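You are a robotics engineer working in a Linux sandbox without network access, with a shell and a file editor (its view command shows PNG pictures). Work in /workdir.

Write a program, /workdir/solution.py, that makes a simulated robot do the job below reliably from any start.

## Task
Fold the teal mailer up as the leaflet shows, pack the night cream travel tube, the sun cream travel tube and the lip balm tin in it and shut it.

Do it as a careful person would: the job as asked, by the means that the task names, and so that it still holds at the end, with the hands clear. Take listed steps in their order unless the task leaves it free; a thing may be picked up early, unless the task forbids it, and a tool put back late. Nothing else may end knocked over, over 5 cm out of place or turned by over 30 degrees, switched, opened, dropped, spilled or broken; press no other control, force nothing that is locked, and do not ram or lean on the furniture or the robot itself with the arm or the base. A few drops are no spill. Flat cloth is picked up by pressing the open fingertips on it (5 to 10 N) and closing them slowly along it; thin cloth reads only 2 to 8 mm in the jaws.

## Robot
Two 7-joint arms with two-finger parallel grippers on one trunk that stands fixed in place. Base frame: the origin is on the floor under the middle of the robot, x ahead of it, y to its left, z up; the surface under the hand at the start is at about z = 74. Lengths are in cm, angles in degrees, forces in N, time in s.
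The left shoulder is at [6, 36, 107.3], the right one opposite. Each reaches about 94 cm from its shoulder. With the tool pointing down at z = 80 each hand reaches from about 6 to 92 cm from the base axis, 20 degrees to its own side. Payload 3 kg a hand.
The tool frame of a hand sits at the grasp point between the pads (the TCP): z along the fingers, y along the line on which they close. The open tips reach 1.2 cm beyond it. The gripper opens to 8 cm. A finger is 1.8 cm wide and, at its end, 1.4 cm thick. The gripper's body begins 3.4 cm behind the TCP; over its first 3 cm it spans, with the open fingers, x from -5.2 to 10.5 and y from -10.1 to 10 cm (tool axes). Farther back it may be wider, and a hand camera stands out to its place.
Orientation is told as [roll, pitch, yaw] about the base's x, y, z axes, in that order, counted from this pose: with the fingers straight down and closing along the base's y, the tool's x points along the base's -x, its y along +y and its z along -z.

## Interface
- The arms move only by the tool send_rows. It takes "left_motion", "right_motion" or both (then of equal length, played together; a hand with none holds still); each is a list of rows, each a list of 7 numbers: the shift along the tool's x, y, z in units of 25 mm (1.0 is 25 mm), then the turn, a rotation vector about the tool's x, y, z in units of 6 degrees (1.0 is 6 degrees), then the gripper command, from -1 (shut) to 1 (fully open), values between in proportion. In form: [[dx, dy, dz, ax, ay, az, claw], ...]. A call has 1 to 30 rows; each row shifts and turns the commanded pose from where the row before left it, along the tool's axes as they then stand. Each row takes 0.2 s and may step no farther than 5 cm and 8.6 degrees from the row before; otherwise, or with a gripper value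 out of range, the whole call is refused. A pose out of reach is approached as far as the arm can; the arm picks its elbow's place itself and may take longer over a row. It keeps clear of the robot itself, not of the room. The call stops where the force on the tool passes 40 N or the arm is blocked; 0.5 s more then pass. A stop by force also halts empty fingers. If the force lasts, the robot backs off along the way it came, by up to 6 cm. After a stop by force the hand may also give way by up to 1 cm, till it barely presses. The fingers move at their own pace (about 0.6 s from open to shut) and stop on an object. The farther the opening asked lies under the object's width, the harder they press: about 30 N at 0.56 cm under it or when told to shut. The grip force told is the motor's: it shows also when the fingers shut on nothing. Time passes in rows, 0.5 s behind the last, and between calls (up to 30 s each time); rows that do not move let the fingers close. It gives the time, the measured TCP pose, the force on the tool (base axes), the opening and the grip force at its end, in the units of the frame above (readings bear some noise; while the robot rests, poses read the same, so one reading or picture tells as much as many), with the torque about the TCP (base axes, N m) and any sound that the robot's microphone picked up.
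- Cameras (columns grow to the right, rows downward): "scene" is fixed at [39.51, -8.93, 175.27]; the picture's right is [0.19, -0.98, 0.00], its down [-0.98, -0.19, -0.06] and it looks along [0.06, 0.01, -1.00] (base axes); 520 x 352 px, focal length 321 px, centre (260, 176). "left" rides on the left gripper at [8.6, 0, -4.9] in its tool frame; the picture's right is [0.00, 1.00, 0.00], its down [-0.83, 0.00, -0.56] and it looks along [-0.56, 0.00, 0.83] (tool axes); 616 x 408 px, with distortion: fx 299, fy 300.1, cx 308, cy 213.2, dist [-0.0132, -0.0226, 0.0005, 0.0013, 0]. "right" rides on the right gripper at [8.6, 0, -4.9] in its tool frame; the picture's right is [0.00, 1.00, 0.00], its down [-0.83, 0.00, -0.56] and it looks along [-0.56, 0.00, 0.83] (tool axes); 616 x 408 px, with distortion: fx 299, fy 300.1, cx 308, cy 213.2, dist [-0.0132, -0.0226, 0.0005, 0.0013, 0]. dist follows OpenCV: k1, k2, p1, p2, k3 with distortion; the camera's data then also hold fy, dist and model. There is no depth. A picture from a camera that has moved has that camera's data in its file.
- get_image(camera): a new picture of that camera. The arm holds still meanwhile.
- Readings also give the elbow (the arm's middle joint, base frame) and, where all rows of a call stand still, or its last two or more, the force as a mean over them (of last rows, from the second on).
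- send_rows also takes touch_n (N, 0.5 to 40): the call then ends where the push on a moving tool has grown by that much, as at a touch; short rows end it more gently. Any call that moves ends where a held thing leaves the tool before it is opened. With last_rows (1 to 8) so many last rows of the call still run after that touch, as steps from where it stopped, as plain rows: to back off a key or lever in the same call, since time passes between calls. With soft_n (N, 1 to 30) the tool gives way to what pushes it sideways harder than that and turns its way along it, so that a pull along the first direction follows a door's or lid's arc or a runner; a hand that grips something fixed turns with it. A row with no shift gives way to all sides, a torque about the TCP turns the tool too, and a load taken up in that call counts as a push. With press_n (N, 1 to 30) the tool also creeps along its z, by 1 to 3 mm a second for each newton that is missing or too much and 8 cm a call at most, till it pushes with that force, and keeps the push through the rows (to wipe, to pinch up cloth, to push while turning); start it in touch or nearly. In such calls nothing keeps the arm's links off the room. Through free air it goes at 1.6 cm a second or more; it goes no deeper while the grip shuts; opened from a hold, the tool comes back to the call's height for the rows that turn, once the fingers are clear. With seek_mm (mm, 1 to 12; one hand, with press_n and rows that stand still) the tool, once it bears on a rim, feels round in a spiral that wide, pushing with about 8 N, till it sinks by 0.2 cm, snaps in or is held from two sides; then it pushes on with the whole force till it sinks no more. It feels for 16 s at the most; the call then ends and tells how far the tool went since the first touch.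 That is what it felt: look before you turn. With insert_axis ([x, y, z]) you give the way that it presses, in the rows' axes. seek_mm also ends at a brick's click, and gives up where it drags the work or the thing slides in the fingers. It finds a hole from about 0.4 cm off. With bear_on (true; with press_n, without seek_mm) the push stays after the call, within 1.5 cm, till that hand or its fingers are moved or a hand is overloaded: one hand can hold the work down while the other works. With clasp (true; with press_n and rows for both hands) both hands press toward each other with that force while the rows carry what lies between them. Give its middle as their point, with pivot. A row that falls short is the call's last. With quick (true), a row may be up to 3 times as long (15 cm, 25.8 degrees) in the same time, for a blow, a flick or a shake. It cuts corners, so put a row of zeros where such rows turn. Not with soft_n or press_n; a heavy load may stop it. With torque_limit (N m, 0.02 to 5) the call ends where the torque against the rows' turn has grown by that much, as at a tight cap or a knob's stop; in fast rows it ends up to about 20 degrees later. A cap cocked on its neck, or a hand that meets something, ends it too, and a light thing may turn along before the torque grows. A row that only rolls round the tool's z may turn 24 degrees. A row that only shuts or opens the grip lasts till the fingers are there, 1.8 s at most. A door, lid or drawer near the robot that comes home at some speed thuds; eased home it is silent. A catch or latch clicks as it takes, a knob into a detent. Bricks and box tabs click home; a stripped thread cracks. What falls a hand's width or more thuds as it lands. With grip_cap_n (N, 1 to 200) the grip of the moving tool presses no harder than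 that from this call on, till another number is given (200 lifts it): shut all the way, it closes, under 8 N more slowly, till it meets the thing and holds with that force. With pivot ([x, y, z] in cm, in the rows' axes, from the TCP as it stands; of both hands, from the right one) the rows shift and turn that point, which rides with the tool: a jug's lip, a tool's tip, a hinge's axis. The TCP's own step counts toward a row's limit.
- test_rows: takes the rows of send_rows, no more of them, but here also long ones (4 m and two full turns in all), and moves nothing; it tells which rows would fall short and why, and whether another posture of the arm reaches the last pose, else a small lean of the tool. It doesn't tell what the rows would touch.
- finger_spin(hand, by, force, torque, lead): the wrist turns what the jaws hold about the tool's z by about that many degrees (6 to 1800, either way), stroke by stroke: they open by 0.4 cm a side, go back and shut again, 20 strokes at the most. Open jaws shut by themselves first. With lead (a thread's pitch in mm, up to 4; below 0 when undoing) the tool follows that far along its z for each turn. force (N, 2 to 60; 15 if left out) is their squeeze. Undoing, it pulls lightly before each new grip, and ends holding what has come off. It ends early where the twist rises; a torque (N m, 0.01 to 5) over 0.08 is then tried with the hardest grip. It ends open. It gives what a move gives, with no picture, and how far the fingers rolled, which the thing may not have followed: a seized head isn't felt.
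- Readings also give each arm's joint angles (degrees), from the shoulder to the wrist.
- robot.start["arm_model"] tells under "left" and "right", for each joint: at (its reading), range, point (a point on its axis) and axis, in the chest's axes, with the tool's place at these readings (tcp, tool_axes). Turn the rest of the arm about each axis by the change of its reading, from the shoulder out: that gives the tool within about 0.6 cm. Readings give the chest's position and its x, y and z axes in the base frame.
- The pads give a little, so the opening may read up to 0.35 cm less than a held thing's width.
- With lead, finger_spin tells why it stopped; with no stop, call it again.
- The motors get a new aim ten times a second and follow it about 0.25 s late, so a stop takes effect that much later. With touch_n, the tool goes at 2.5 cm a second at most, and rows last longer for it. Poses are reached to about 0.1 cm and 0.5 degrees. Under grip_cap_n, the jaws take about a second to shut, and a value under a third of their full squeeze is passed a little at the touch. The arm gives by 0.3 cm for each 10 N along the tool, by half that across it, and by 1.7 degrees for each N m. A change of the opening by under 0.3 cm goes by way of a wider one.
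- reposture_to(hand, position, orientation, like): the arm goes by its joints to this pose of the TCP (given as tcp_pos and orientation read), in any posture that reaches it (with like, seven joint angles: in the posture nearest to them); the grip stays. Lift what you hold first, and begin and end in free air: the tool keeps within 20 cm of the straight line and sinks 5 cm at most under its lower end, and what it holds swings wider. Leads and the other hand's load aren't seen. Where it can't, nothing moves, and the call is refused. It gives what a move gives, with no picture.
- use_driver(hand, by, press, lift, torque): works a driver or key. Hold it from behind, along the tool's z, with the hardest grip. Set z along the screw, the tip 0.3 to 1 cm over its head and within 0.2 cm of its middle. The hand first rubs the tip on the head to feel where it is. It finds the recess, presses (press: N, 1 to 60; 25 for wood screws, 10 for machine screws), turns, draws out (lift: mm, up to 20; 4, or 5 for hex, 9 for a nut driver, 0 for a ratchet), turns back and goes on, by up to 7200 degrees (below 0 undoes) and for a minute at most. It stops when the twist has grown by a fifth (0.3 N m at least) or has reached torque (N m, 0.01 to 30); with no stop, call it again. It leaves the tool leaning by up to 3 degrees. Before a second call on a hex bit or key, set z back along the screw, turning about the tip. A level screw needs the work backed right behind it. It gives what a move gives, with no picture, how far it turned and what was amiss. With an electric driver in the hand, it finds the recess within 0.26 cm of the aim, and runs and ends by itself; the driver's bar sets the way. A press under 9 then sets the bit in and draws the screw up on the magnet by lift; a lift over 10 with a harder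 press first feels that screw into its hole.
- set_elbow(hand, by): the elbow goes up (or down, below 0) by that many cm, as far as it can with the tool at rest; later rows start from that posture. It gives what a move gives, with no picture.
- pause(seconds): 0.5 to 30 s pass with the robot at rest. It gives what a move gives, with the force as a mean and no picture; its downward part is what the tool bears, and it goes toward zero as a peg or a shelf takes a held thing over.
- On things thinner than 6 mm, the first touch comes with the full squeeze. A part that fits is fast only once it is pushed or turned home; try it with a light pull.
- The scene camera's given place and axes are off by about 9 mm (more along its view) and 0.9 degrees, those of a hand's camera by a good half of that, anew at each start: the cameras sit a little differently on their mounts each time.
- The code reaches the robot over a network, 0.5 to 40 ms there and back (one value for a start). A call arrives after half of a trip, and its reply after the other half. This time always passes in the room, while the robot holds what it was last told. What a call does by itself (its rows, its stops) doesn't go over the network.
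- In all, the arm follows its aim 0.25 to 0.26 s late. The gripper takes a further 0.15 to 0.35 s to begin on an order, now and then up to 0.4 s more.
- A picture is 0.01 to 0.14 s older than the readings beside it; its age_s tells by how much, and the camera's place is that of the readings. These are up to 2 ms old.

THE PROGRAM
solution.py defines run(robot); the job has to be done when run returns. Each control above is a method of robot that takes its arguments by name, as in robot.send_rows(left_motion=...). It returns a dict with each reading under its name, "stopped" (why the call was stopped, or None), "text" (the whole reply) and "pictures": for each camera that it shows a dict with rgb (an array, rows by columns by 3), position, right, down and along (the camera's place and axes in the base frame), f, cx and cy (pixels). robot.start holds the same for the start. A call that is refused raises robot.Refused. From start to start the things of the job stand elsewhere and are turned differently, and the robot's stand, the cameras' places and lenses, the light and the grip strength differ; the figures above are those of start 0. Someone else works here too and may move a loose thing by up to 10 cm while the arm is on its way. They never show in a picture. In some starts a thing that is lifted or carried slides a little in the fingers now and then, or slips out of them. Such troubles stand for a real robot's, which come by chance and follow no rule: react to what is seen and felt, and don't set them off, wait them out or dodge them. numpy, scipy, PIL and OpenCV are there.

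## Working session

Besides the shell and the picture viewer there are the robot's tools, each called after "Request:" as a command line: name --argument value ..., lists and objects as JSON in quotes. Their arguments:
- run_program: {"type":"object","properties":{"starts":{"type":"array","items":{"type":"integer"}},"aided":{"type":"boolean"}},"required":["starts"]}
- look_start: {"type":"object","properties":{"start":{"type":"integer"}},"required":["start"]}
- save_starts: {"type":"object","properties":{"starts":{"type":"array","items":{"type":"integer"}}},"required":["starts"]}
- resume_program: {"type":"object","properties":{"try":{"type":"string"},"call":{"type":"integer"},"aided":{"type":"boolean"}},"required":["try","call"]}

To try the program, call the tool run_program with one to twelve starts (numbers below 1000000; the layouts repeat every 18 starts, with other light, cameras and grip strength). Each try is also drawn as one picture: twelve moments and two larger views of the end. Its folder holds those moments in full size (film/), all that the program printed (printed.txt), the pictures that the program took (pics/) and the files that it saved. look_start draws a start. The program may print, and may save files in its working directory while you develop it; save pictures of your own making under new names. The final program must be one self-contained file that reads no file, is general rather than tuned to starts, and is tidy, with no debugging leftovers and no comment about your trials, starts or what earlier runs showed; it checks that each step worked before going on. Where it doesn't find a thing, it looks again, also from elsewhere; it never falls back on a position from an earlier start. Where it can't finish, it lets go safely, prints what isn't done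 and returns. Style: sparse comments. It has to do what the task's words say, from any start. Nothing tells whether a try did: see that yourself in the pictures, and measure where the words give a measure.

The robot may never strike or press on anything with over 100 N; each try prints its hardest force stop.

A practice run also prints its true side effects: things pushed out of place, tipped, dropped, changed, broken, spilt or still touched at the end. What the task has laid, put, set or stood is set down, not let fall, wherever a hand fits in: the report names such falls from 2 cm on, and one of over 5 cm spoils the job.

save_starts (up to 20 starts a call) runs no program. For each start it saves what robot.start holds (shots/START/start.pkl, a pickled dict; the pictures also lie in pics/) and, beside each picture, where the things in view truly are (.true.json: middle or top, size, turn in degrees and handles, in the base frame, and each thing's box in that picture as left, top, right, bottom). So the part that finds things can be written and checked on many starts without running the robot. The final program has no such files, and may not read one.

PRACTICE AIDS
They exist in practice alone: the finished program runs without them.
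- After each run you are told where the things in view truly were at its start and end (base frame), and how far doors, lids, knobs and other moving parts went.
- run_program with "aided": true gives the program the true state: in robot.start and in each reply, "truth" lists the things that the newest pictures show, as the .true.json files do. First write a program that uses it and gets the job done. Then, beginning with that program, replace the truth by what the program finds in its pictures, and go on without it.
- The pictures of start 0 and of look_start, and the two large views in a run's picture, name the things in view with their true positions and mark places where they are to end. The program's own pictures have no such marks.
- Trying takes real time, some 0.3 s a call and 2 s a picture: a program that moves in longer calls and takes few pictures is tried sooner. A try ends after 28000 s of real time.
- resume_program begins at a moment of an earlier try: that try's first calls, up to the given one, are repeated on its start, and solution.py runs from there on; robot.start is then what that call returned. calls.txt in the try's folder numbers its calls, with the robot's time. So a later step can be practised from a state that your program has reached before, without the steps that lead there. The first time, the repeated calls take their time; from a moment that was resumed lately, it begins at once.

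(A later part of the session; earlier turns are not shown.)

```bash
cd /workdir && cat dev/S dev/L dev/b dev/ed.py dev/t.py dev/late.py; dev/L 068 49 '' 220 | head -120
```

```text
#!/bin/bash
# summary of a run
cd /workdir; r=$1
Q=1 dev/L $r '*' '!!|GIVE|DONE|FORCE|SHORT|ARMS|leant' 150 | awk '/^##/{c=0} c++<'${2:-7}
for d in runs/${r}_start*; do echo -n "${d#*start}: "; grep -E '^==' $d/log.txt | sed -E 's/^== //; s/ t=.*//; s/the //g; s/ cream tube//; s/ wall//;s/pushing blank to table edge/push/;s/clearing /c:/;s/ away//;s/moving mailer/mv/;s/packing /p:/;s/lip balm //;s/left /l/;s/right /r/;s/loosening /loose/' | tr '\n' ' '; grep -E 'seat:pressed|heard' $d/log.txt | awk '/heard/{printf " C"; next} {printf " %s",$(NF-2)}'; grep look $d/log.txt | tail -2 | sed -E 's/.*(fit[0-9.]+).*(L=[-0-9]+).*/ \1 \2/' | tr -d '\n'; echo; done
#!/bin/bash
# dev/L RUN START [grep pattern] [width]
for d in /workdir/runs/$1_start${2:-*}/; do echo "## $(basename $d) $(tail -1 $d/calls.txt)"; cat $d/log.txt | sed 's/np.float64//g; s/array//g; s/the force on the tool passed its limit/FORCE/; s/ (the readings are from after the stop); the commanded pose is now the measured one//; s/hand out of reach, approached as far as the arm can: row[0-9, ]*/SHORT/; s/ (1 is at the shoulder)//; s/  */ /g; s/\[ /[/g; s/ \]/]/g' | sed -E "${Q:+s, [lr]([fb]e|[oti])=[0-9]+( |$),\2,g; s, [lr]([fb]e|[oti])=[0-9]+( |$),\2,g}" | grep -E "${3:-.}" | cut -c1-${4:-240}; grep -A12 Traceback $d/printed.txt | tail -6; done
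#!/bin/bash
cd /workdir; cat src/*.py dev/aid.py dev/common.py ${1:-dev/t.py} > solution.py; python3 -m py_compile solution.py
def sub(p,a,b):
    p=f(p); s=open(p).read(); assert s.count(a)==1,(p,a,s.count(a)); open(p,'w').write(s.replace(a,b))
def span(p,a,b,new):
    p=f(p); s=open(p).read(); i=s.index(a); j=s.index(b,i) if b else len(s); open(p,'w').write(s[:i]+new+s[j:])
def f(p):
    import glob
    return glob.glob(f'/workdir/src/{p}*.py')[0] if '/' not in p else p
_until=Job.until
Job.until=lambda s,w,d,a,tries=2:_until(s,w,d,a,tries if 'push' in w or 'clear' in w else 3)
exec(open('/workdir/dev/off.py').read())
def case(run,k):
    S=pickle.load(open(f'/workdir/runs/{run}/state.pkl','rb')); L=S['looks'][-k]
    P=sorted(glob.glob(f'/workdir/runs/{run}/pics/*t.png'),key=lambda f:int(os.path.basename(f).split('_')[0]))
    fs=P[len(P)-2*k:len(P)-2*k+2]
    V=[load(f,8,S['fixes']['left' if 'left' in f else 'right']) for f in fs]
    return V,Frame(L['origin'],L['yaw'],L['angles']),L
def masked(v,box,k=2):
    im=overlay(v,box,k)[::-1,::-1].copy()
    cs=cv2.findContours(cv2.resize(v.solid,None,fx=k,fy=k,interpolation=cv2.INTER_NEAREST),cv2.RETR_EXTERNAL,cv2.CHAIN_APPROX_NONE)[0]
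    cv2.drawContours(im,cs,-1,(0,255,255),1)
    c=v.project(box.world((0,2,5)))*k; x,y=int(np.clip(c[0]-300,0,616*k-600)),int(np.clip(c[1]-240,0,408*k-480))
    return im[y:y+480,x:x+600][::-1,::-1]
if __name__=='__main__':
    ims=[]
    for k in (2,1):
        V,b,L=case('067_start37',k); print({n:round(a) for n,a in b.angles.items()}); ims+=[masked(v,b) for v in V]
    sheet(ims,2)
## 068_start49 409 813.1 s get_image
 (17) stopped in row 16 (left hand): the force on the tool changed by as much as was asked; the commanded pose now lies on the row's line, as far along as the tool got
 felt True 74.01000374679046 [-0.5 0.2 -0.7]
survey z 74.01 vision 74.05 edge 35.625 0.0 0.9881273610361576
[18] survey [62.5 5.1] -12.8 fit0.99 mis0.000 err[-0.1 -0.] 0.2
== clearing the night cream tube away t=28
[20] night at [51.5 37.3] -174 like0.97 err[0.1 0.1] 0
[23] night gripped w2.93 fz-0.2 inhand[-0.1 -0. 1.2] tilt98
[24] night parked w2.93 fz-0.2 inhand[-0.1 0. 1.3] tilt98
[27] night at [51.1 41.3] -179 like0.97 err[0.2 0.1] 0
[30] look [62.6 5.1] -12.8 fit1.00 mis0.010 err[-0. -0.] 0.2
== clearing the lip balm tin away t=48
[32] lip b at [67.8 -21.] 0 like0.97 err[-0.4 0.]
[35] lip b gripped w4.28 fz0.2 inhand[0.5 -0. 0.8] tilt0
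[36] lip b parked w4.28 fz3.5 inhand[0.4 0. 0.8] tilt0
[39] lip b at [59. -37.1] 0 like0.97 err[-0.3 0.]
[42] look [62.5 5.1] -12.8 fit1.00 mis0.009 err[-0.1 -0.] 0.2
== clearing the sun cream tube away t=68
[44] sun c at [50.9 -17.5] -172 like0.94 err[0.2 -0.] 0
[47] sun c gripped w2.96 fz0.7 inhand[-0. 0.1 0.9] tilt97
[48] sun c parked w2.96 fz0.1 inhand[-0.1 0. 0.9] tilt98
[51] sun c at [46. -37.] 179 like0.94 err[0.2 -0.] 0
[54] look [62.5 5.1] -12.8 fit1.00 mis0.009 err[-0.1 -0.] 0.2
== the front wall t=87
== pushing the blank to the table edge t=87
 push to [45.99 -4.04 74.01] -42.79343856237665 {'left': (4.5, 27, 90, 90), 'right': (-7, -11.1, 270, 270)}
 resync right [0.08 -0.26 0.32] [-0.2 0.1 -0.2]
[69] look [48.4 -6.5] -7.7 fit0.79 mis0.012 err[0.1 0.] 0.3
== pushing the blank to the table edge t=112
 push to [44.05 -3.1 74.01] -67.73910687543707 {'left': (-7.7, 24.4, 180, 180), 'right': (14.2, -8.4, 0, 0)}
[85] look [44.9 -2.8] -68.0 fit0.84 mis0.009 err[-0. 0.] 0.0
== pushing the blank to the table edge t=142
 push to [44.23 -0. 74.01] -89.99999999999999 {'left': (-12.75, 17.8, 180, 180), 'right': (14.2, -8.4, 0, 0)}
[96] look [44.2 -0.1] -90.0 fit0.84 mis0.011 err[-0. 0.] 0.0
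[100] pressed l:[0. 0.8 0.7] f[-4.4 -3.2 16.6] w8.00 M[44.2, -0.1, 74.1],-90.0,0 L=6
[102] under l:[0. 0.8 0.7] f[-2.3 -0.4 14.8] w8.00 r:[0. -11. -2.4] f[0.7 -0.4 0.2] w4.00 M[44.2, -0.1, 74.1],-90.0,0 L=6
[103] front begun l:[0. 0.8 0.8] f[-1.4 1.3 14.6] w8.00 r:[0. -10.5 1.2] f[0.9 -1.5 -3.3] w4.00 M[44.2, -0.1, 74.2],-90.0,0 F=26 L=6
[104] front over l:[0. 0.9 0.7] f[-0.9 1.9 14.4] w8.00 r:[-0.1 -3.2 2.8] f[-0.1 -1.8 4.2] w3.98 M[44.3, -0.1, 74.1],-90.0,0 F=134 L=6
[111] look [44.2 -0.1] -90.0 fit0.84 mis0.012 err[-0.1 -0.] 0.0 F=68/nan
== the back wall t=202
== moving the mailer t=202
[115] dragged l:[-2.7 -5.8 3.] f[-0.1 0.2 -0.2] w0.27 M[49.6, 2.1, 74.2],-155.0,0 F=90
[116] led l:[-2.6 -6.5 3.] f[-0.2 -0.1 0.5] w0.27 M[49.5, 2.0, 74.2],-155.0,0 F=74
[117] let go l:[-2.6 -6.5 2.9] f[0.3 0.2 0.1] w3.98 M[49.5, 2.0, 74.2],-155.0,0 F=68
[122] look [49.5 2.] -154.8 fit0.76 mis0.019 err[0. 0.] 0.2 F=68/68
[127] tipped l:[-3.5 -6.9 7.7] f[-0.3 -0.4 0.4] w0.26 r:[-3.6 29.2 1.2] f[-0.8 -0.2 0.2] w0.02 M[49.0, 1.8, 77.9],-155.0,15 F=68 L=6
 torque [0.01 -0.12 0.05] [('tuck flap', [58.9, -20.5, 80.0]), ('left lid wing', [64.8, -9.2, 81.5])]
[129] lowered l:[-5.1 -6.9 3.1] f[0.6 1. 0.4] w0.26 r:[-3.5 25.6 1.1] f[0.1 1.7 0.2] w0.02 M[49.5, 2.1, 74.3],-155.0,0 F=66 L=9
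[130] opened l:[-5.1 -6.9 3.1] f[-0.1 0.2 -0.4] w4.00 r:[-3.5 25.5 1.1] f[0.3 0.2 -0.6] w0.02 M[49.5, 2.1, 74.2],-155.0,0 F=66 L=9
[131] away l:[-6.8 -10.1 13.] f[0.3 -0.4 -0.5] w4.00 r:[-3.5 25.5 1.1] f[-0.9 0.3 1.2] w0.02 M[49.4, 2.2, 74.2],-155.0,0 F=66 L=9
[134] pressed l:[-14.4 -1.2 0.7] f[2.5 -4.8 16.5] w4.52 M[49.2, 2.6, 74.2],-155.0,0 F=66 L=9
[136] under l:[-14.3 -1.2 0.7] f[1. -0. 15.6] w4.52 r:[-3.5 25.5 1.1] f[0.6 0.8 -0.3] w0.02 M[49.2, 2.6, 74.2],-155.0,0 F=66 L=9
[139] back over l:[-14.3 -1.2 0.7] f[1.5 0.1 15.9] w4.50 r:[4.1 -6. 11.4] f[0.7 1.2 0.3] w0.02 M[49.1, 2.6, 74.2],-155.0,0 F=66 L=18
[144] look [49.2 2.6] -155.1 fit0.87 mis0.008 err[0.1 0.] -0.1 B=68/66 F=66/66 L=8/10
== the left ears t=280
== moving the mailer t=280
[148] dragged l:[-2.6 -5.7 3.1] f[-1.4 -1.1 4.4] w0.30 M[54.0, 0.0, 74.1],-90.0,0 F=90 B=62 L=9
[149] led l:[-2.6 -6.5 3.] f[-1.6 -1.4 5.3] w0.30 M[54.0, 0.1, 74.1],-90.0,0 F=74 B=61 L=9
[150] let go l:[-2.6 -6.5 3.] f[0.3 0.3 0.] w3.98 M[54.0, 0.1, 74.1],-90.0,0 F=68 B=61 L=9
[155] look [54. 0.1] -89.9 fit0.99 mis0.004 err[-0. 0.] 0.1 B=61/nan F=68/nan L=10/nan
[159] hold r:[5.5 -5.4 3.1] f[1.4 -2.5 10.7] w0.32 M[54.2, 0.0, 74.1],-90.0,0 F=90 B=60 L=9
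[162] back ear l:[-8.7 2.6 9.3] f[-1.4 -0.2 0.5] w2.61 M[54.2, 0.0, 74.1],-90.0,0 F=90 B=54 L=9 lbe=85
[164] front ear l:[-11.8 -2.3 9.9] f[-0.5 0.5 0.3] w0.01 M[54.3, 0.0, 74.1],-90.0,0 F=89 lfe=93 lbe=85
[166] led r:[5.4 -6.5 3.2] f[0.4 -0. 0.8] w0.32 M[54.0, 0.0, 74.3],-90.0,1 F=73 B=55 lfe=93 lbe=85
[167] let go r:[5.4 -6.5 3.2] f[0.2 -0.2 0.] w4.00 M[54.0, 0.0, 74.1],-90.0,0 F=68 B=55 lfe=93 lbe=85
[171] look [53.9 0.1] -90.0 fit0.96 mis0.004 err[-0.1 0.1] 0.0 lbe=75/85 lfe=75/93 F=69/nan B=55/nan
== the right ears t=348
[175] hold l:[-5.3 -5.9 3.2] f[-1.6 -2.7 9.8] w0.31 M[53.7, 0.1, 74.1],-90.0,0 F=90 B=56 L=9 lfe=93 lbe=85
[178] back ear r:[8.6 2.6 9.2] f[0.6 -0.6 0.2] w2.62 M[53.8, 0.1, 74.1],-90.0,0 F=90 L=9 lfe=93 lbe=85 rbe=89
[180] front ear r:[11.8 -2.5 10.] f[-0.2 -0.9 -0.1] w0.00 M[53.8, 0.1, 74.1],-90.0,0 F=90 lfe=93 rfe=90 lbe=85 rbe=89
[182] led l:[-5.2 -6.8 3.] f[0. 0.4 0.4] w0.31 M[53.6, 0.0, 74.2],-90.0,0 F=74 B=53 lfe=93 rfe=90 lbe=85 rbe=89
[183] let go l:[-5.2 -6.8 3.] f[-0.4 0. 0.4] w4.00 M[53.6, 0.0, 74.1],-90.0,0 F=68 B=53 lfe=93 rfe=90 lbe=85 rbe=89
[187] look [53.6 0.] -89.7 fit0.93 mis0.006 err[0. 0.] 0.3 rbe=76/89 rfe=75/90 F=69/nan B=52/nan
== the right side wall t=394
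== loosening the right side t=394
[191] hold l:[-4.8 -5.5 3.1] f[-0.1 -0.6 8.7] w0.31 M[53.7, 0.1, 74.1],-90.0,0 F=90 B=54 L=8 lfe=93 rfe=90 lbe=84 rbe=89
[193] tipped l:[-4.8 -3.2 7.7] f[0.5 -0.1 -0.1] w0.31 r:[25.9 -2.8 28.7] f[0.6 0.3 -0.8] w8.01 M[54.3, 0.1, 76.6],-90.0,26 F=90 B=55 L=8 lfe=93 rfe=90 lbe=84 rbe=89
[196] caught l:[-4.9 -5.5 3.1] f[-2.4 -0.9 7.] w0.31 r:[21. -3.1 1.4] f[1.1 -0.5 -0.3] w0.00 M[53.9, 0.3, 74.1],-89.0,0 F=89 B=55 lfe=93 rfe=90 lbe=84 ro=10 rt=6 ri=5
[197] lifted l:[-4.9 -5.5 3.1] f[-2.1 -0.8 7.9] w0.31 r:[8.7 -1.5 10.] f[0.8 0.4 -1.6] w0.00 M[53.8, 0.2, 74.2],-89.0,0 F=89 lfe=93 rfe=90 lbe=84 rbe=91 ro=90 rt=10 ri=8
[199] led l:[-4.7 -6.6 3.1] f[1.6 -0.4 0.4] w0.31 M[53.5, 0.0, 74.2],-90.0,1 F=73 B=56 lfe=93 rfe=90 lbe=84 ro=42
[200] let go l:[-4.8 -6.6 3.1] f[-0.3 0.2 0.] w4.01 M[53.5, 0.0, 74.1],-90.0,0 F=68 B=56 lfe=93 rfe=90 lbe=84 ro=42
 resync left [0.34 0.02 -0.11] [0.1 0.1 0.]
[205] look [53.5 0.1] -89.8 fit0.95 mis0.006 err[-0. 0.1] 0.2 ro=44/42 F=69/nan B=56/nan
[209] hold r:[2.4 -5.7 3.] f[2.1 -2. 10.1] w0.29 M[53.4, 0.0, 74.1],-90.0,0 F=90 B=57 L=8 lfe=93 rfe=90 lbe=84 rbe=89 ro=42
[212] touch l:[-7.8 6.9 5.4] f[-1.3 1. 5.5] w6.81 M[53.5, -0.1, 74.1],-91.0,0 F=90 B=58 L=8 lfe=93 rfe=90 lbe=85 ro=42
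[213] drawn l:[-8. 5.9 5.5] f[0.3 0.4 5.7] w6.78 M[53.5, -0.1, 74.1],-91.0,0 F=90 B=68 L=8 lfe=93 rfe=90 lbe=80 ro=42
[214] drawn l:[-8.1 5. 5.4] f[0.1 0.3 4.6] w6.79 M[53.5, -0.1, 74.1],-91.0,0 F=90 B=78 lfe=93 rfe=90 lbe=78 rbe=89 ro=42 lw=-4
[215] drawn l:[-8.2 4. 5.3] f[-1. 0.2 3.8] w6.82 M[53.5, -0.1, 74.1],-90.0,0 F=90 B=87 lfe=93 rfe=90 lbe=76 rbe=89 ro=42 lw=-6
[216] drawn l:[-8.1 3.3 5.2] f[-2. 4.3 6.9] w6.72 M[53.5, -0.1, 74.1],-90.0,0 F=89 B=92 lfe=95 rfe=90 lbe=79 rbe=89 ro=42 lw=-3
[217] drawn l:[-8.1 3.3 5.2] f[-0.5 2.6 4.6] w6.74 M[53.5, -0.1, 74.1],-90.0,0 F=90 B=91 lfe=95 rfe=90 lbe=80 rbe=89 ro=42 lw=-2
[218] braced l:[-8. 3.3 5.1] f[-3.6 0.6 16.5] w6.75 M[53.5, -0.1, 74.1],-90.0,0 F=90 B=91 lfe=95 rfe=90 lbe=81 rbe=89 ro=42 lw=-2
[219] led r:[2.4 -5.7 3.] f[-1.7 2.7 -2.8] w0.29 M[53.5, -0.2, 74.2],-91.0,0 F=90 B=91 lfe=95 rfe=90 lbe=81 rbe=89 ro=42
[220] let go r:[2.4 -5.7 3.1] f[0.1 -0.3 -0.1] w3.98 M[53.5, -0.2, 74.1],-91.0,0 F=90 B=90 lfe=95 rfe=90 lbe=81 rbe=89 ro=42
[223] raised l:[-8.7 0.2 6.] f[-16.5 1.5 18.2] w6.75 r:[11.8 -1.4 10.5] f[23.9 -3.7 6.6] w0.00 M[53.8, 1.7, 74.5],-91.0,2 F=92 lfe=126 rfe=90 lbe=113 lo=3 ro=68 rt=3 ri=2 lw=-10 rw=2
 (224) stopped in row 4 (right hand): FORCE at 44 N
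!! trouble stopped in row 4 (right hand): FORCE 
[224] trouble l:[-9.8 0.5 6.1] f[-2.2 0.8 3.7] w6.78 r:[11.3 -1.1 9.6] f[2. -0.6 -0.9] w0.80 M[54.2, 3.1, 74.3],-91.0,1 F=88 lfe=127 rfe=90 lbe=109 ro=68 rt=3 ri=2 lw=-6
[237] look [54.2 2.5] -91.3 fit0.93 mis0.006 err[0. -0.] 0.7 F=69/nan B=64/nan rbe=76/nan rfe=76/90 ro=37/nan rt=8/1 ri=9/1 lbe=76/84 lfe=76/93
== the right side wall t=494
[241] hold r:[2.4 -5.6 3.3] f[2.9 0.1 11.7] w0.27 M[54.3, 2.6, 74.1],-91.0,0 F=89 B=63 L=8 lfe=93 rfe=90 lbe=84 rbe=89 ro=42
[244] touch l:[-7.8 6. 5.6] f[-0.7 -0.3 5.7] w6.77 M[54.4, 2.5, 74.1],-92.0,0 F=89 B=64 L=8 lfe=93 rfe=90 lbe=84 ro=42 lw=-5
[245] drawn l:[-8.1 5. 5.5] f[-0.5 -0.4 6.3] w6.77 M[54.4, 2.5, 74.1],-92.0,0 F=89 B=74 lfe=93 rfe=90 lbe=79 rbe=89 ro=42 lw=-5
[246] drawn l:[-8.1 4.1 5.3] f[-0.3 0.6 2.7] w6.79 M[54.4, 2.5, 74.1],-92.0,0 F=89 B=84 lfe=93 rfe=90 lbe=78 rbe=89 ro=42 lw=-5
[247] drawn l:[-8.1 3.3 5.2] f[0.3 3.6 5.3] w6.72 M[54.4, 2.5, 74.1],-92.0,0 F=89 B=91 lfe=93 rfe=90 lbe=80 rbe=89 ro=42 lw=-5
[248] drawn l:[-8.1 3.3 5.2] f[-0.2 2.2 6.1] w6.81 M[54.4, 2.5, 74.1],-91.0,0 F=89 B=89 lfe=93 rfe=90 lbe=80 rbe=89 ro=42 lw=-5
[249] braced l:[-8.1 3.4 5.2] f[-2.6 -0.1 15.5] w6.81 M[54.4, 2.5, 74.1],-91.0,0 F=90 B=89 lfe=93 rfe=90 lbe=80 rbe=89 ro=42 lw=-5
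[250] led r:[2.4 -5.7 3.3] f[-3.2 3.6 -0.7] w0.27 M[54.3, 2.5, 74.1],-92.0,0 F=89 B=88 lfe=93 rfe=90 lbe=80 rbe=89 ro=42 lw=-5
[251] let go r:[2.4 -5.8 3.3] f[-0.2 0.4 -0.7] w3.96 M[54.1, 2.4, 74.1],-93.0,0 F=90 B=88 lfe=94 rfe=90 lbe=75 rbe=89 ro=42 lw=-5
[254] raised l:[-7.9 -0. 6.] f[-0.5 1.1 16.4] w6.76 r:[10.6 -1.5 10.] f[0.3 -1.1 0.4] w0.00 M[54.1, 2.4, 74.2],-93.0,0 lfe=94 rfe=90 lbe=74 rbe=89 ro=87 rt=4 ri=3 lw=-5 rw=-4
[255] rolled l:[-7.9 -0. 6.] f[0.3 1. 15.7] w6.76 r:[7.8 -1.6 1.6] f[-1.9 0.4 1.] w4.03 M[54.1, 2.4, 74.1],-93.0,0 F=90 lfe=95 rfe=90 lbe=75 rbe=90 ro=90 rt=99 ri=45 lw=-5
 (256) stopped in row 5 (right hand): the held thing left the tool; the commanded pose is now the measured one
[258] seat:closed tip[8.96 -1.45 1.84] f[-2.9 0.7 2.8] w2.03 g8.4 o88.8 t85.4 i79.8 x=7.25
[259] seat:pinched tip[9.14 -1.45 1.92] f[1.5 -0.2 5.2] w1.41 g15.6 o90.4 t70.7 i101.5 x=7.94
[261] seat:pinched tip[9.13 -1.47 1.95] f[1.9 1.4 1.6] w1.26 g13.6 o90.4 t69.4 i104.8 x=8.14
[263] seat:pinched tip[9.11 -1.52 2.05] f[3.8 0.6 -0.7] w0.91 g20.9 o90.0 t71.8 i108.3 x=8.69
[264] seat:held tip[9.07 -1.51 2.] f[2.8 0.8 0.1] w0.96 g2.6 o90.3 t72.8 i107.2 x=8.68
 (265) heard: click, click
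[265] seat:pressed tip[9. -1.43 1.24] f[4.7 -5.8 15.2] w0.99 g3.4 o90.4 t81.6 i98.2 x=8.64
[267] seat:seated tip[8.9 -1.33 1.1] f[3. -4.7 19.5] w1.39 g0.0 o90.5 t89.6 i90.8 x=8.69
[268] seat:home tip[8.9 -1.32 1.1] f[2.2 -5.4 19.8] w1.39 g0.0 o90.5 t89.6 i90.8 x=8.69
```

```bash
cd /workdir && dev/L 068 49 '' 220 | tail -n +121; cat runs/068_start49/printed.txt | tail -20
```

```text
[275] look [54. 2.6] -91.3 fit0.84 mis0.010 err[0. 0.1] 0.7 F=89/nan B=83/nan rbe=89/nan rfe=89/90 ro=90/89 rt=89/88 ri=89/91 lbe=79/78 lfe=76/93
== the left side wall t=570
== moving the mailer t=570
[279] dragged l:[-2.5 -5.8 3.] f[0.7 0.8 0.] w0.28 M[53.9, -0.1, 74.2],-90.0,0 F=89 B=85 L=7 lfe=93 rfe=90 lbe=78 ro=90 rt=88 ri=91
[280] led l:[-2.5 -5.8 3.] f[0.5 -0.2 1.] w0.28 M[53.9, -0.1, 74.2],-90.0,0 F=89 B=85 L=7 lfe=93 rfe=90 lbe=78 ro=90 rt=88 ri=91
[281] let go l:[-2.5 -5.8 3.] f[-0. -1. 0.3] w3.96 M[53.9, -0.1, 74.1],-90.0,0 F=89 B=85 L=8 lfe=93 rfe=90 lbe=78 ro=90 rt=88 ri=91
[285] look [54. -0.] -89.8 fit0.86 mis0.011 err[0.1 0.1] 0.2 F=91/nan B=83/nan rbe=90/nan rfe=89/90 ro=91/90 rt=89/88 ri=89/91 lbe=80/78 lfe=75/93
[289] hold r:[5.2 -5.7 3.] f[2.4 -1.9 11.1] w0.27 M[54.0, 0.0, 74.1],-90.0,0 F=90 B=85 L=8 lfe=93 rfe=90 lbe=78 rbe=89 ro=90 rt=88 ri=91 rw=-4
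[291] tipped l:[-26. -2.9 28.8] f[0.3 0.6 -0.6] w7.98 r:[5.1 -3.4 7.8] f[0.3 -0. 0.2] w0.27 M[54.5, 0.1, 76.7],-90.0,26 F=90 B=85 L=8 lfe=93 rfe=90 lbe=78 rbe=89 ro=90 rt=88 ri=91 rw=-4
[294] caught l:[-21.2 -3.1 1.4] f[-0.8 -0.4 -0.3] w0.03 r:[5.1 -5.6 3.] f[2.1 0.6 9.2] w0.27 M[54.1, 0.0, 74.1],-91.0,0 F=89 B=84 lfe=93 rfe=90 rbe=89 lo=10 lt=6 li=6 ro=90 rt=88 ri=91
[295] lifted l:[-8.8 -1.5 10.1] f[-2. -0.4 0.1] w0.03 r:[5.1 -5.6 3.] f[1.7 -0.3 10.7] w0.27 M[54.1, 0.0, 74.2],-91.0,0 F=89 lfe=93 rfe=90 rbe=89 lo=90 lt=10 li=9 ro=90 rt=88 ri=91 lw=-5
[296] rolled l:[-7.8 -1.5 1.9] f[1. -0. 1.8] w4.04 r:[5.1 -5.6 3.] f[1.7 -0.7 8.8] w0.27 M[54.1, 0.0, 74.1],-91.0,0 F=89 lfe=93 rfe=90 lbe=90 rbe=89 lo=90 lt=93 li=50 ro=90 rt=88 ri=91
[299] seat:closed tip[-8.82 -1.5 1.94] f[4.1 -1.4 1.] w1.97 g8.1 o88.8 t84.6 i80.9 x=7.28
[300] seat:pinched tip[-9.08 -1.5 2.03] f[-3.4 -2.8 7.1] w1.22 g15.6 o90.4 t69.1 i105.6 x=8.18
[302] seat:pinched tip[-9.2 -1.43 2.02] f[-4. -1.3 2.3] w0.91 g21.1 o90.3 t69.7 i110.3 x=8.69
[303] seat:held tip[-9.16 -1.42 2.01] f[-3.2 -0.7 2.5] w0.99 g3.7 o90.4 t71.9 i107.7 x=8.64
 (304) heard: click, click
[304] seat:pressed tip[-9.16 -1.33 1.24] f[-4.4 -0.2 12.4] w1.00 g4.4 o90.3 t80.8 i98.8 x=8.62
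[306] seat:seated tip[-8.98 -1.31 1.12] f[0.5 -4.4 17.4] w1.39 g0.0 o90.4 t88.9 i91.5 x=8.69
[307] seat:home tip[-8.98 -1.31 1.12] f[-1. -5.3 19.8] w1.39 g0.1 o90.4 t89.0 i91.5 x=8.70
[310] led r:[5. -5.7 3.1] f[-0.1 1.3 1.2] w0.27 M[53.9, 0.1, 74.2],-90.0,1 F=89 lfe=90 rfe=90 lbe=89 lo=90 lt=88 li=92 ro=90 rt=88 ri=91 lw=-5
[311] let go r:[5. -5.7 3.1] f[0.2 0.3 -1.1] w4.00 M[53.9, 0.2, 74.1],-90.0,0 F=89 lfe=90 rfe=90 lbe=89 lo=90 lt=88 li=92 ro=90 rt=88 ri=91 lw=-5
[315] look [54. 0.3] -90.1 fit0.75 mis0.014 err[0.1 0.1] -0.1 F=91/nan B=83/nan lbe=80/nan lfe=90/90 lo=93/90 lt=45/88 li=62/92 rbe=105/nan rfe=88/90
== the left side wall t=644
[319] hold r:[5. -5.7 3.4] f[3. -1.9 11.3] w0.28 M[54.0, 0.2, 74.1],-90.0,0 F=89 B=85 L=8 lfe=90 rfe=90 rbe=89 li=92 ro=90 rt=88 ri=91 rw=-4
[321] rolled l:[-7.8 -1.4 1.8] f[0.6 -0.3 0.1] w4.00 r:[5. -5.7 3.4] f[1.2 -1.3 10.6] w0.28 M[54.0, 0.2, 74.1],-90.0,0 F=90 lfe=90 rfe=90 lbe=89 rbe=89 lo=90 lt=88 li=92 ro=90 rt=88 ri=91
[324] seat:closed tip[-9.01 -1.43 1.77] f[3. 0.9 0.] w0.93 g11.7 o89.5 t87.5 i93.0 x=8.70
[325] seat:pinched tip[-9.03 -1.45 1.77] f[0.8 0.1 0.6] w0.92 g20.9 o89.6 t87.5 i93.0 x=8.70
[326] seat:held tip[-9.03 -1.45 1.77] f[-0.1 0.2 -0.2] w0.95 g2.9 o89.6 t87.5 i93.0 x=8.70
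[327] seat:pressed tip[-9. -1.34 1.18] f[-3.1 -5.1 14.2] w0.95 g2.6 o89.7 t86.2 i94.2 x=8.69
[329] seat:seated tip[-8.91 -1.3 1.13] f[-2.2 -5.5 18.8] w1.36 g0.0 o90.5 t88.5 i91.9 x=8.69
[332] seat:closed tip[-9.04 -1.44 1.76] f[0.3 0.6 0.] w0.95 g8.1 o89.6 t87.3 i93.2 x=8.70
[333] seat:pinched tip[-9.04 -1.45 1.76] f[0.4 -0.3 0.] w0.92 g21.0 o89.6 t87.3 i93.2 x=8.70
[334] seat:held tip[-9.04 -1.45 1.76] f[0.3 1. -0.5] w0.97 g2.6 o89.6 t87.2 i93.2 x=8.69
[335] seat:pressed tip[-9.04 -1.38 1.17] f[-3.1 -1.4 13.] w0.98 g2.8 o89.8 t86.3 i94.1 x=8.69
[337] seat:seated tip[-8.91 -1.38 1.13] f[-3.8 -7.2 17.8] w1.35 g0.0 o90.5 t89.0 i91.4 x=8.69
[340] seat:closed tip[-9.03 -1.56 1.76] f[0.7 0.6 0.3] w0.96 g12.8 o89.6 t87.7 i92.8 x=8.70
[341] seat:pinched tip[-9.03 -1.57 1.76] f[-0.8 -0.8 0.] w0.95 g21.1 o89.6 t87.7 i92.8 x=8.70
[342] seat:held tip[-9.03 -1.57 1.76] f[0.7 0. -0.2] w1.00 g2.5 o89.6 t87.7 i92.8 x=8.70
[343] seat:pressed tip[-9.03 -1.51 1.15] f[-0.9 -3.1 10.8] w0.99 g2.4 o89.6 t86.7 i93.8 x=8.70
[345] seat:seated tip[-8.92 -1.43 1.12] f[-1.8 -4.5 16.3] w1.37 g0.0 o90.5 t88.6 i91.8 x=8.69
[348] seat:closed tip[-9.03 -1.44 1.7] f[-1.5 1. -0.3] w0.96 g10.9 o89.6 t87.3 i93.2 x=8.70
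[349] seat:pinched tip[-9.03 -1.44 1.7] f[0.2 0.7 -0.2] w0.92 g20.7 o89.6 t87.3 i93.2 x=8.70
[350] seat:held tip[-9.03 -1.44 1.7] f[-0.5 -0.1 1.] w0.96 g3.5 o89.6 t87.3 i93.2 x=8.70
[351] seat:pressed tip[-9.04 -1.34 1.16] f[-3.8 -5.1 14.6] w0.97 g2.8 o89.8 t86.4 i94.0 x=8.69
[353] seat:seated tip[-8.88 -1.35 1.13] f[-1.7 -7.1 18.] w1.34 g0.1 o90.5 t88.7 i91.7 x=8.69
[357] led r:[5. -5.8 3.5] f[-0.1 -0.6 0.2] w0.28 M[53.9, 0.2, 74.3],-90.0,0 F=90 lfe=90 rfe=90 lbe=89 lo=90 lt=87 li=92 ro=90 rt=88 ri=91 lw=-5
[358] let go r:[4.9 -5.8 3.5] f[0.2 0.2 0.2] w3.99 M[53.8, 0.2, 74.1],-90.0,0 F=90 lfe=90 rfe=90 lbe=89 lo=90 lt=87 li=92 ro=90 rt=88 ri=91 lw=-5
[362] look [53.9 0.3] -90.1 fit0.74 mis0.017 err[0.1 0.1] -0.1 F=91/nan B=83/nan lbe=81/nan lfe=90/90 lo=92/90 lt=45/87 li=62/92 rbe=106/nan rfe=88/90
== the left side wall t=728
[366] hold r:[5.3 -5.6 3.3] f[1.7 -2.1 8.5] w0.29 M[54.0, 0.3, 74.1],-90.0,0 F=90 B=84 L=8 lfe=90 rfe=90 rbe=89 li=92 ro=90 rt=88 ri=91 rw=-4
[368] rolled l:[-7.9 -1.5 1.8] f[-0.5 -0.1 -0.7] w3.93 r:[5.3 -5.6 3.2] f[1.3 -0.5 7.7] w0.29 M[54.0, 0.3, 74.1],-90.0,0 F=90 lfe=90 rfe=90 lbe=89 rbe=89 lo=90 lt=87 li=92 ro=90 rt=88 ri=91
[371] seat:closed tip[-9.01 -1.52 1.67] f[-0.6 0.4 -0.8] w0.93 g13.0 o89.7 t87.1 i93.4 x=8.70
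[372] seat:pinched tip[-9.02 -1.53 1.67] f[-0.6 1.1 0.3] w0.92 g21.1 o89.6 t87.1 i93.4 x=8.70
[373] seat:held tip[-9.01 -1.53 1.67] f[-1. 0.4 0.1] w0.96 g2.8 o89.6 t87.1 i93.4 x=8.70
[374] seat:pressed tip[-9.02 -1.44 1.19] f[-0.2 -4. 14.7] w0.95 g2.6 o89.6 t86.4 i94.1 x=8.70
[376] seat:seated tip[-8.89 -1.44 1.15] f[-0.5 -7.8 18.4] w1.35 g0.1 o90.5 t89.0 i91.4 x=8.69
[379] seat:closed tip[-9.01 -1.46 1.84] f[-0.8 0.2 0.7] w0.94 g11.8 o89.6 t87.0 i93.5 x=8.70
[380] seat:pinched tip[-9.01 -1.47 1.82] f[-0.6 0.6 -0.1] w0.93 g21.0 o89.6 t87.0 i93.5 x=8.70
[381] seat:held tip[-9.01 -1.47 1.82] f[-0.5 -0. -0.2] w0.96 g2.8 o89.6 t87.0 i93.5 x=8.70
[382] seat:pressed tip[-8.98 -1.36 1.18] f[-2.7 -4.7 15.2] w0.97 g2.9 o89.7 t86.0 i94.4 x=8.69
[384] seat:seated tip[-8.85 -1.37 1.12] f[-0.9 -7. 17.9] w1.36 g0.0 o90.5 t88.4 i92.0 x=8.69
[387] seat:closed tip[-9.03 -1.55 1.71] f[0.1 0.9 0.7] w0.97 g8.0 o89.6 t86.2 i94.3 x=8.70
[388] seat:pinched tip[-9.03 -1.56 1.71] f[0.6 -0.6 -1.1] w0.93 g21.2 o89.6 t86.1 i94.3 x=8.69
[389] seat:held tip[-9.03 -1.56 1.71] f[-0.1 0.3 0.6] w0.95 g2.5 o89.6 t86.1 i94.3 x=8.69
[390] seat:pressed tip[-9. -1.46 1.15] f[-3.9 -2.5 12.8] w0.96 g3.5 o89.8 t85.7 i94.7 x=8.69
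[392] seat:seated tip[-8.9 -1.43 1.15] f[-2.1 -8. 19.2] w1.34 g0.1 o90.5 t89.0 i91.5 x=8.70
[395] seat:closed tip[-9.02 -1.41 1.75] f[0.4 0.6 -0.2] w0.96 g7.8 o89.6 t87.0 i93.4 x=8.69
[396] seat:pinched tip[-9.02 -1.41 1.75] f[-0.3 0.5 -0.6] w0.91 g20.6 o89.6 t87.0 i93.5 x=8.70
[397] seat:held tip[-9.02 -1.41 1.75] f[-0.1 -0.9 0.5] w0.97 g2.8 o89.6 t87.0 i93.4 x=8.69
[398] seat:pressed tip[-8.99 -1.33 1.17] f[-2.7 -2.8 14.7] w0.98 g3.4 o89.7 t86.1 i94.3 x=8.69
[400] seat:seated tip[-8.89 -1.3 1.13] f[-1.6 -5.4 17.9] w1.37 g0.0 o90.5 t88.9 i91.5 x=8.69
[404] led r:[5.2 -5.6 3.4] f[-0.2 -0.1 -0.5] w0.29 M[54.0, 0.3, 74.3],-90.0,0 F=90 lfe=90 rfe=90 lbe=89 lo=90 lt=88 li=92 ro=90 rt=88 ri=91 lw=-5
[405] let go r:[5.2 -5.6 3.4] f[-0. 0.2 0.2] w3.98 M[54.0, 0.3, 74.1],-90.0,0 F=90 lfe=90 rfe=90 rbe=89 lo=90 lt=88 li=92 ro=90 rt=88 ri=91 lw=-5
[409] look [54. 0.4] -90.1 fit0.74 mis0.017 err[0. 0.1] -0.1 F=91/nan B=83/nan lbe=81/nan lfe=90/90 lo=92/90 lt=45/88 li=62/92 rbe=106/nan rfe=88/90
GIVE UP the left side wall did not succeed
Trouble with the right side wall: stopped in row 4 (right hand): the force on the tool passed its limit at 44 N (the readings are from after the stop); the commanded pose is now the measured one
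Stopped: the left side wall did not succeed. Not done: folding the mailer, packing the lip balm tin, packing the sun cream tube, packing the night cream tube, shutting the lid.
```

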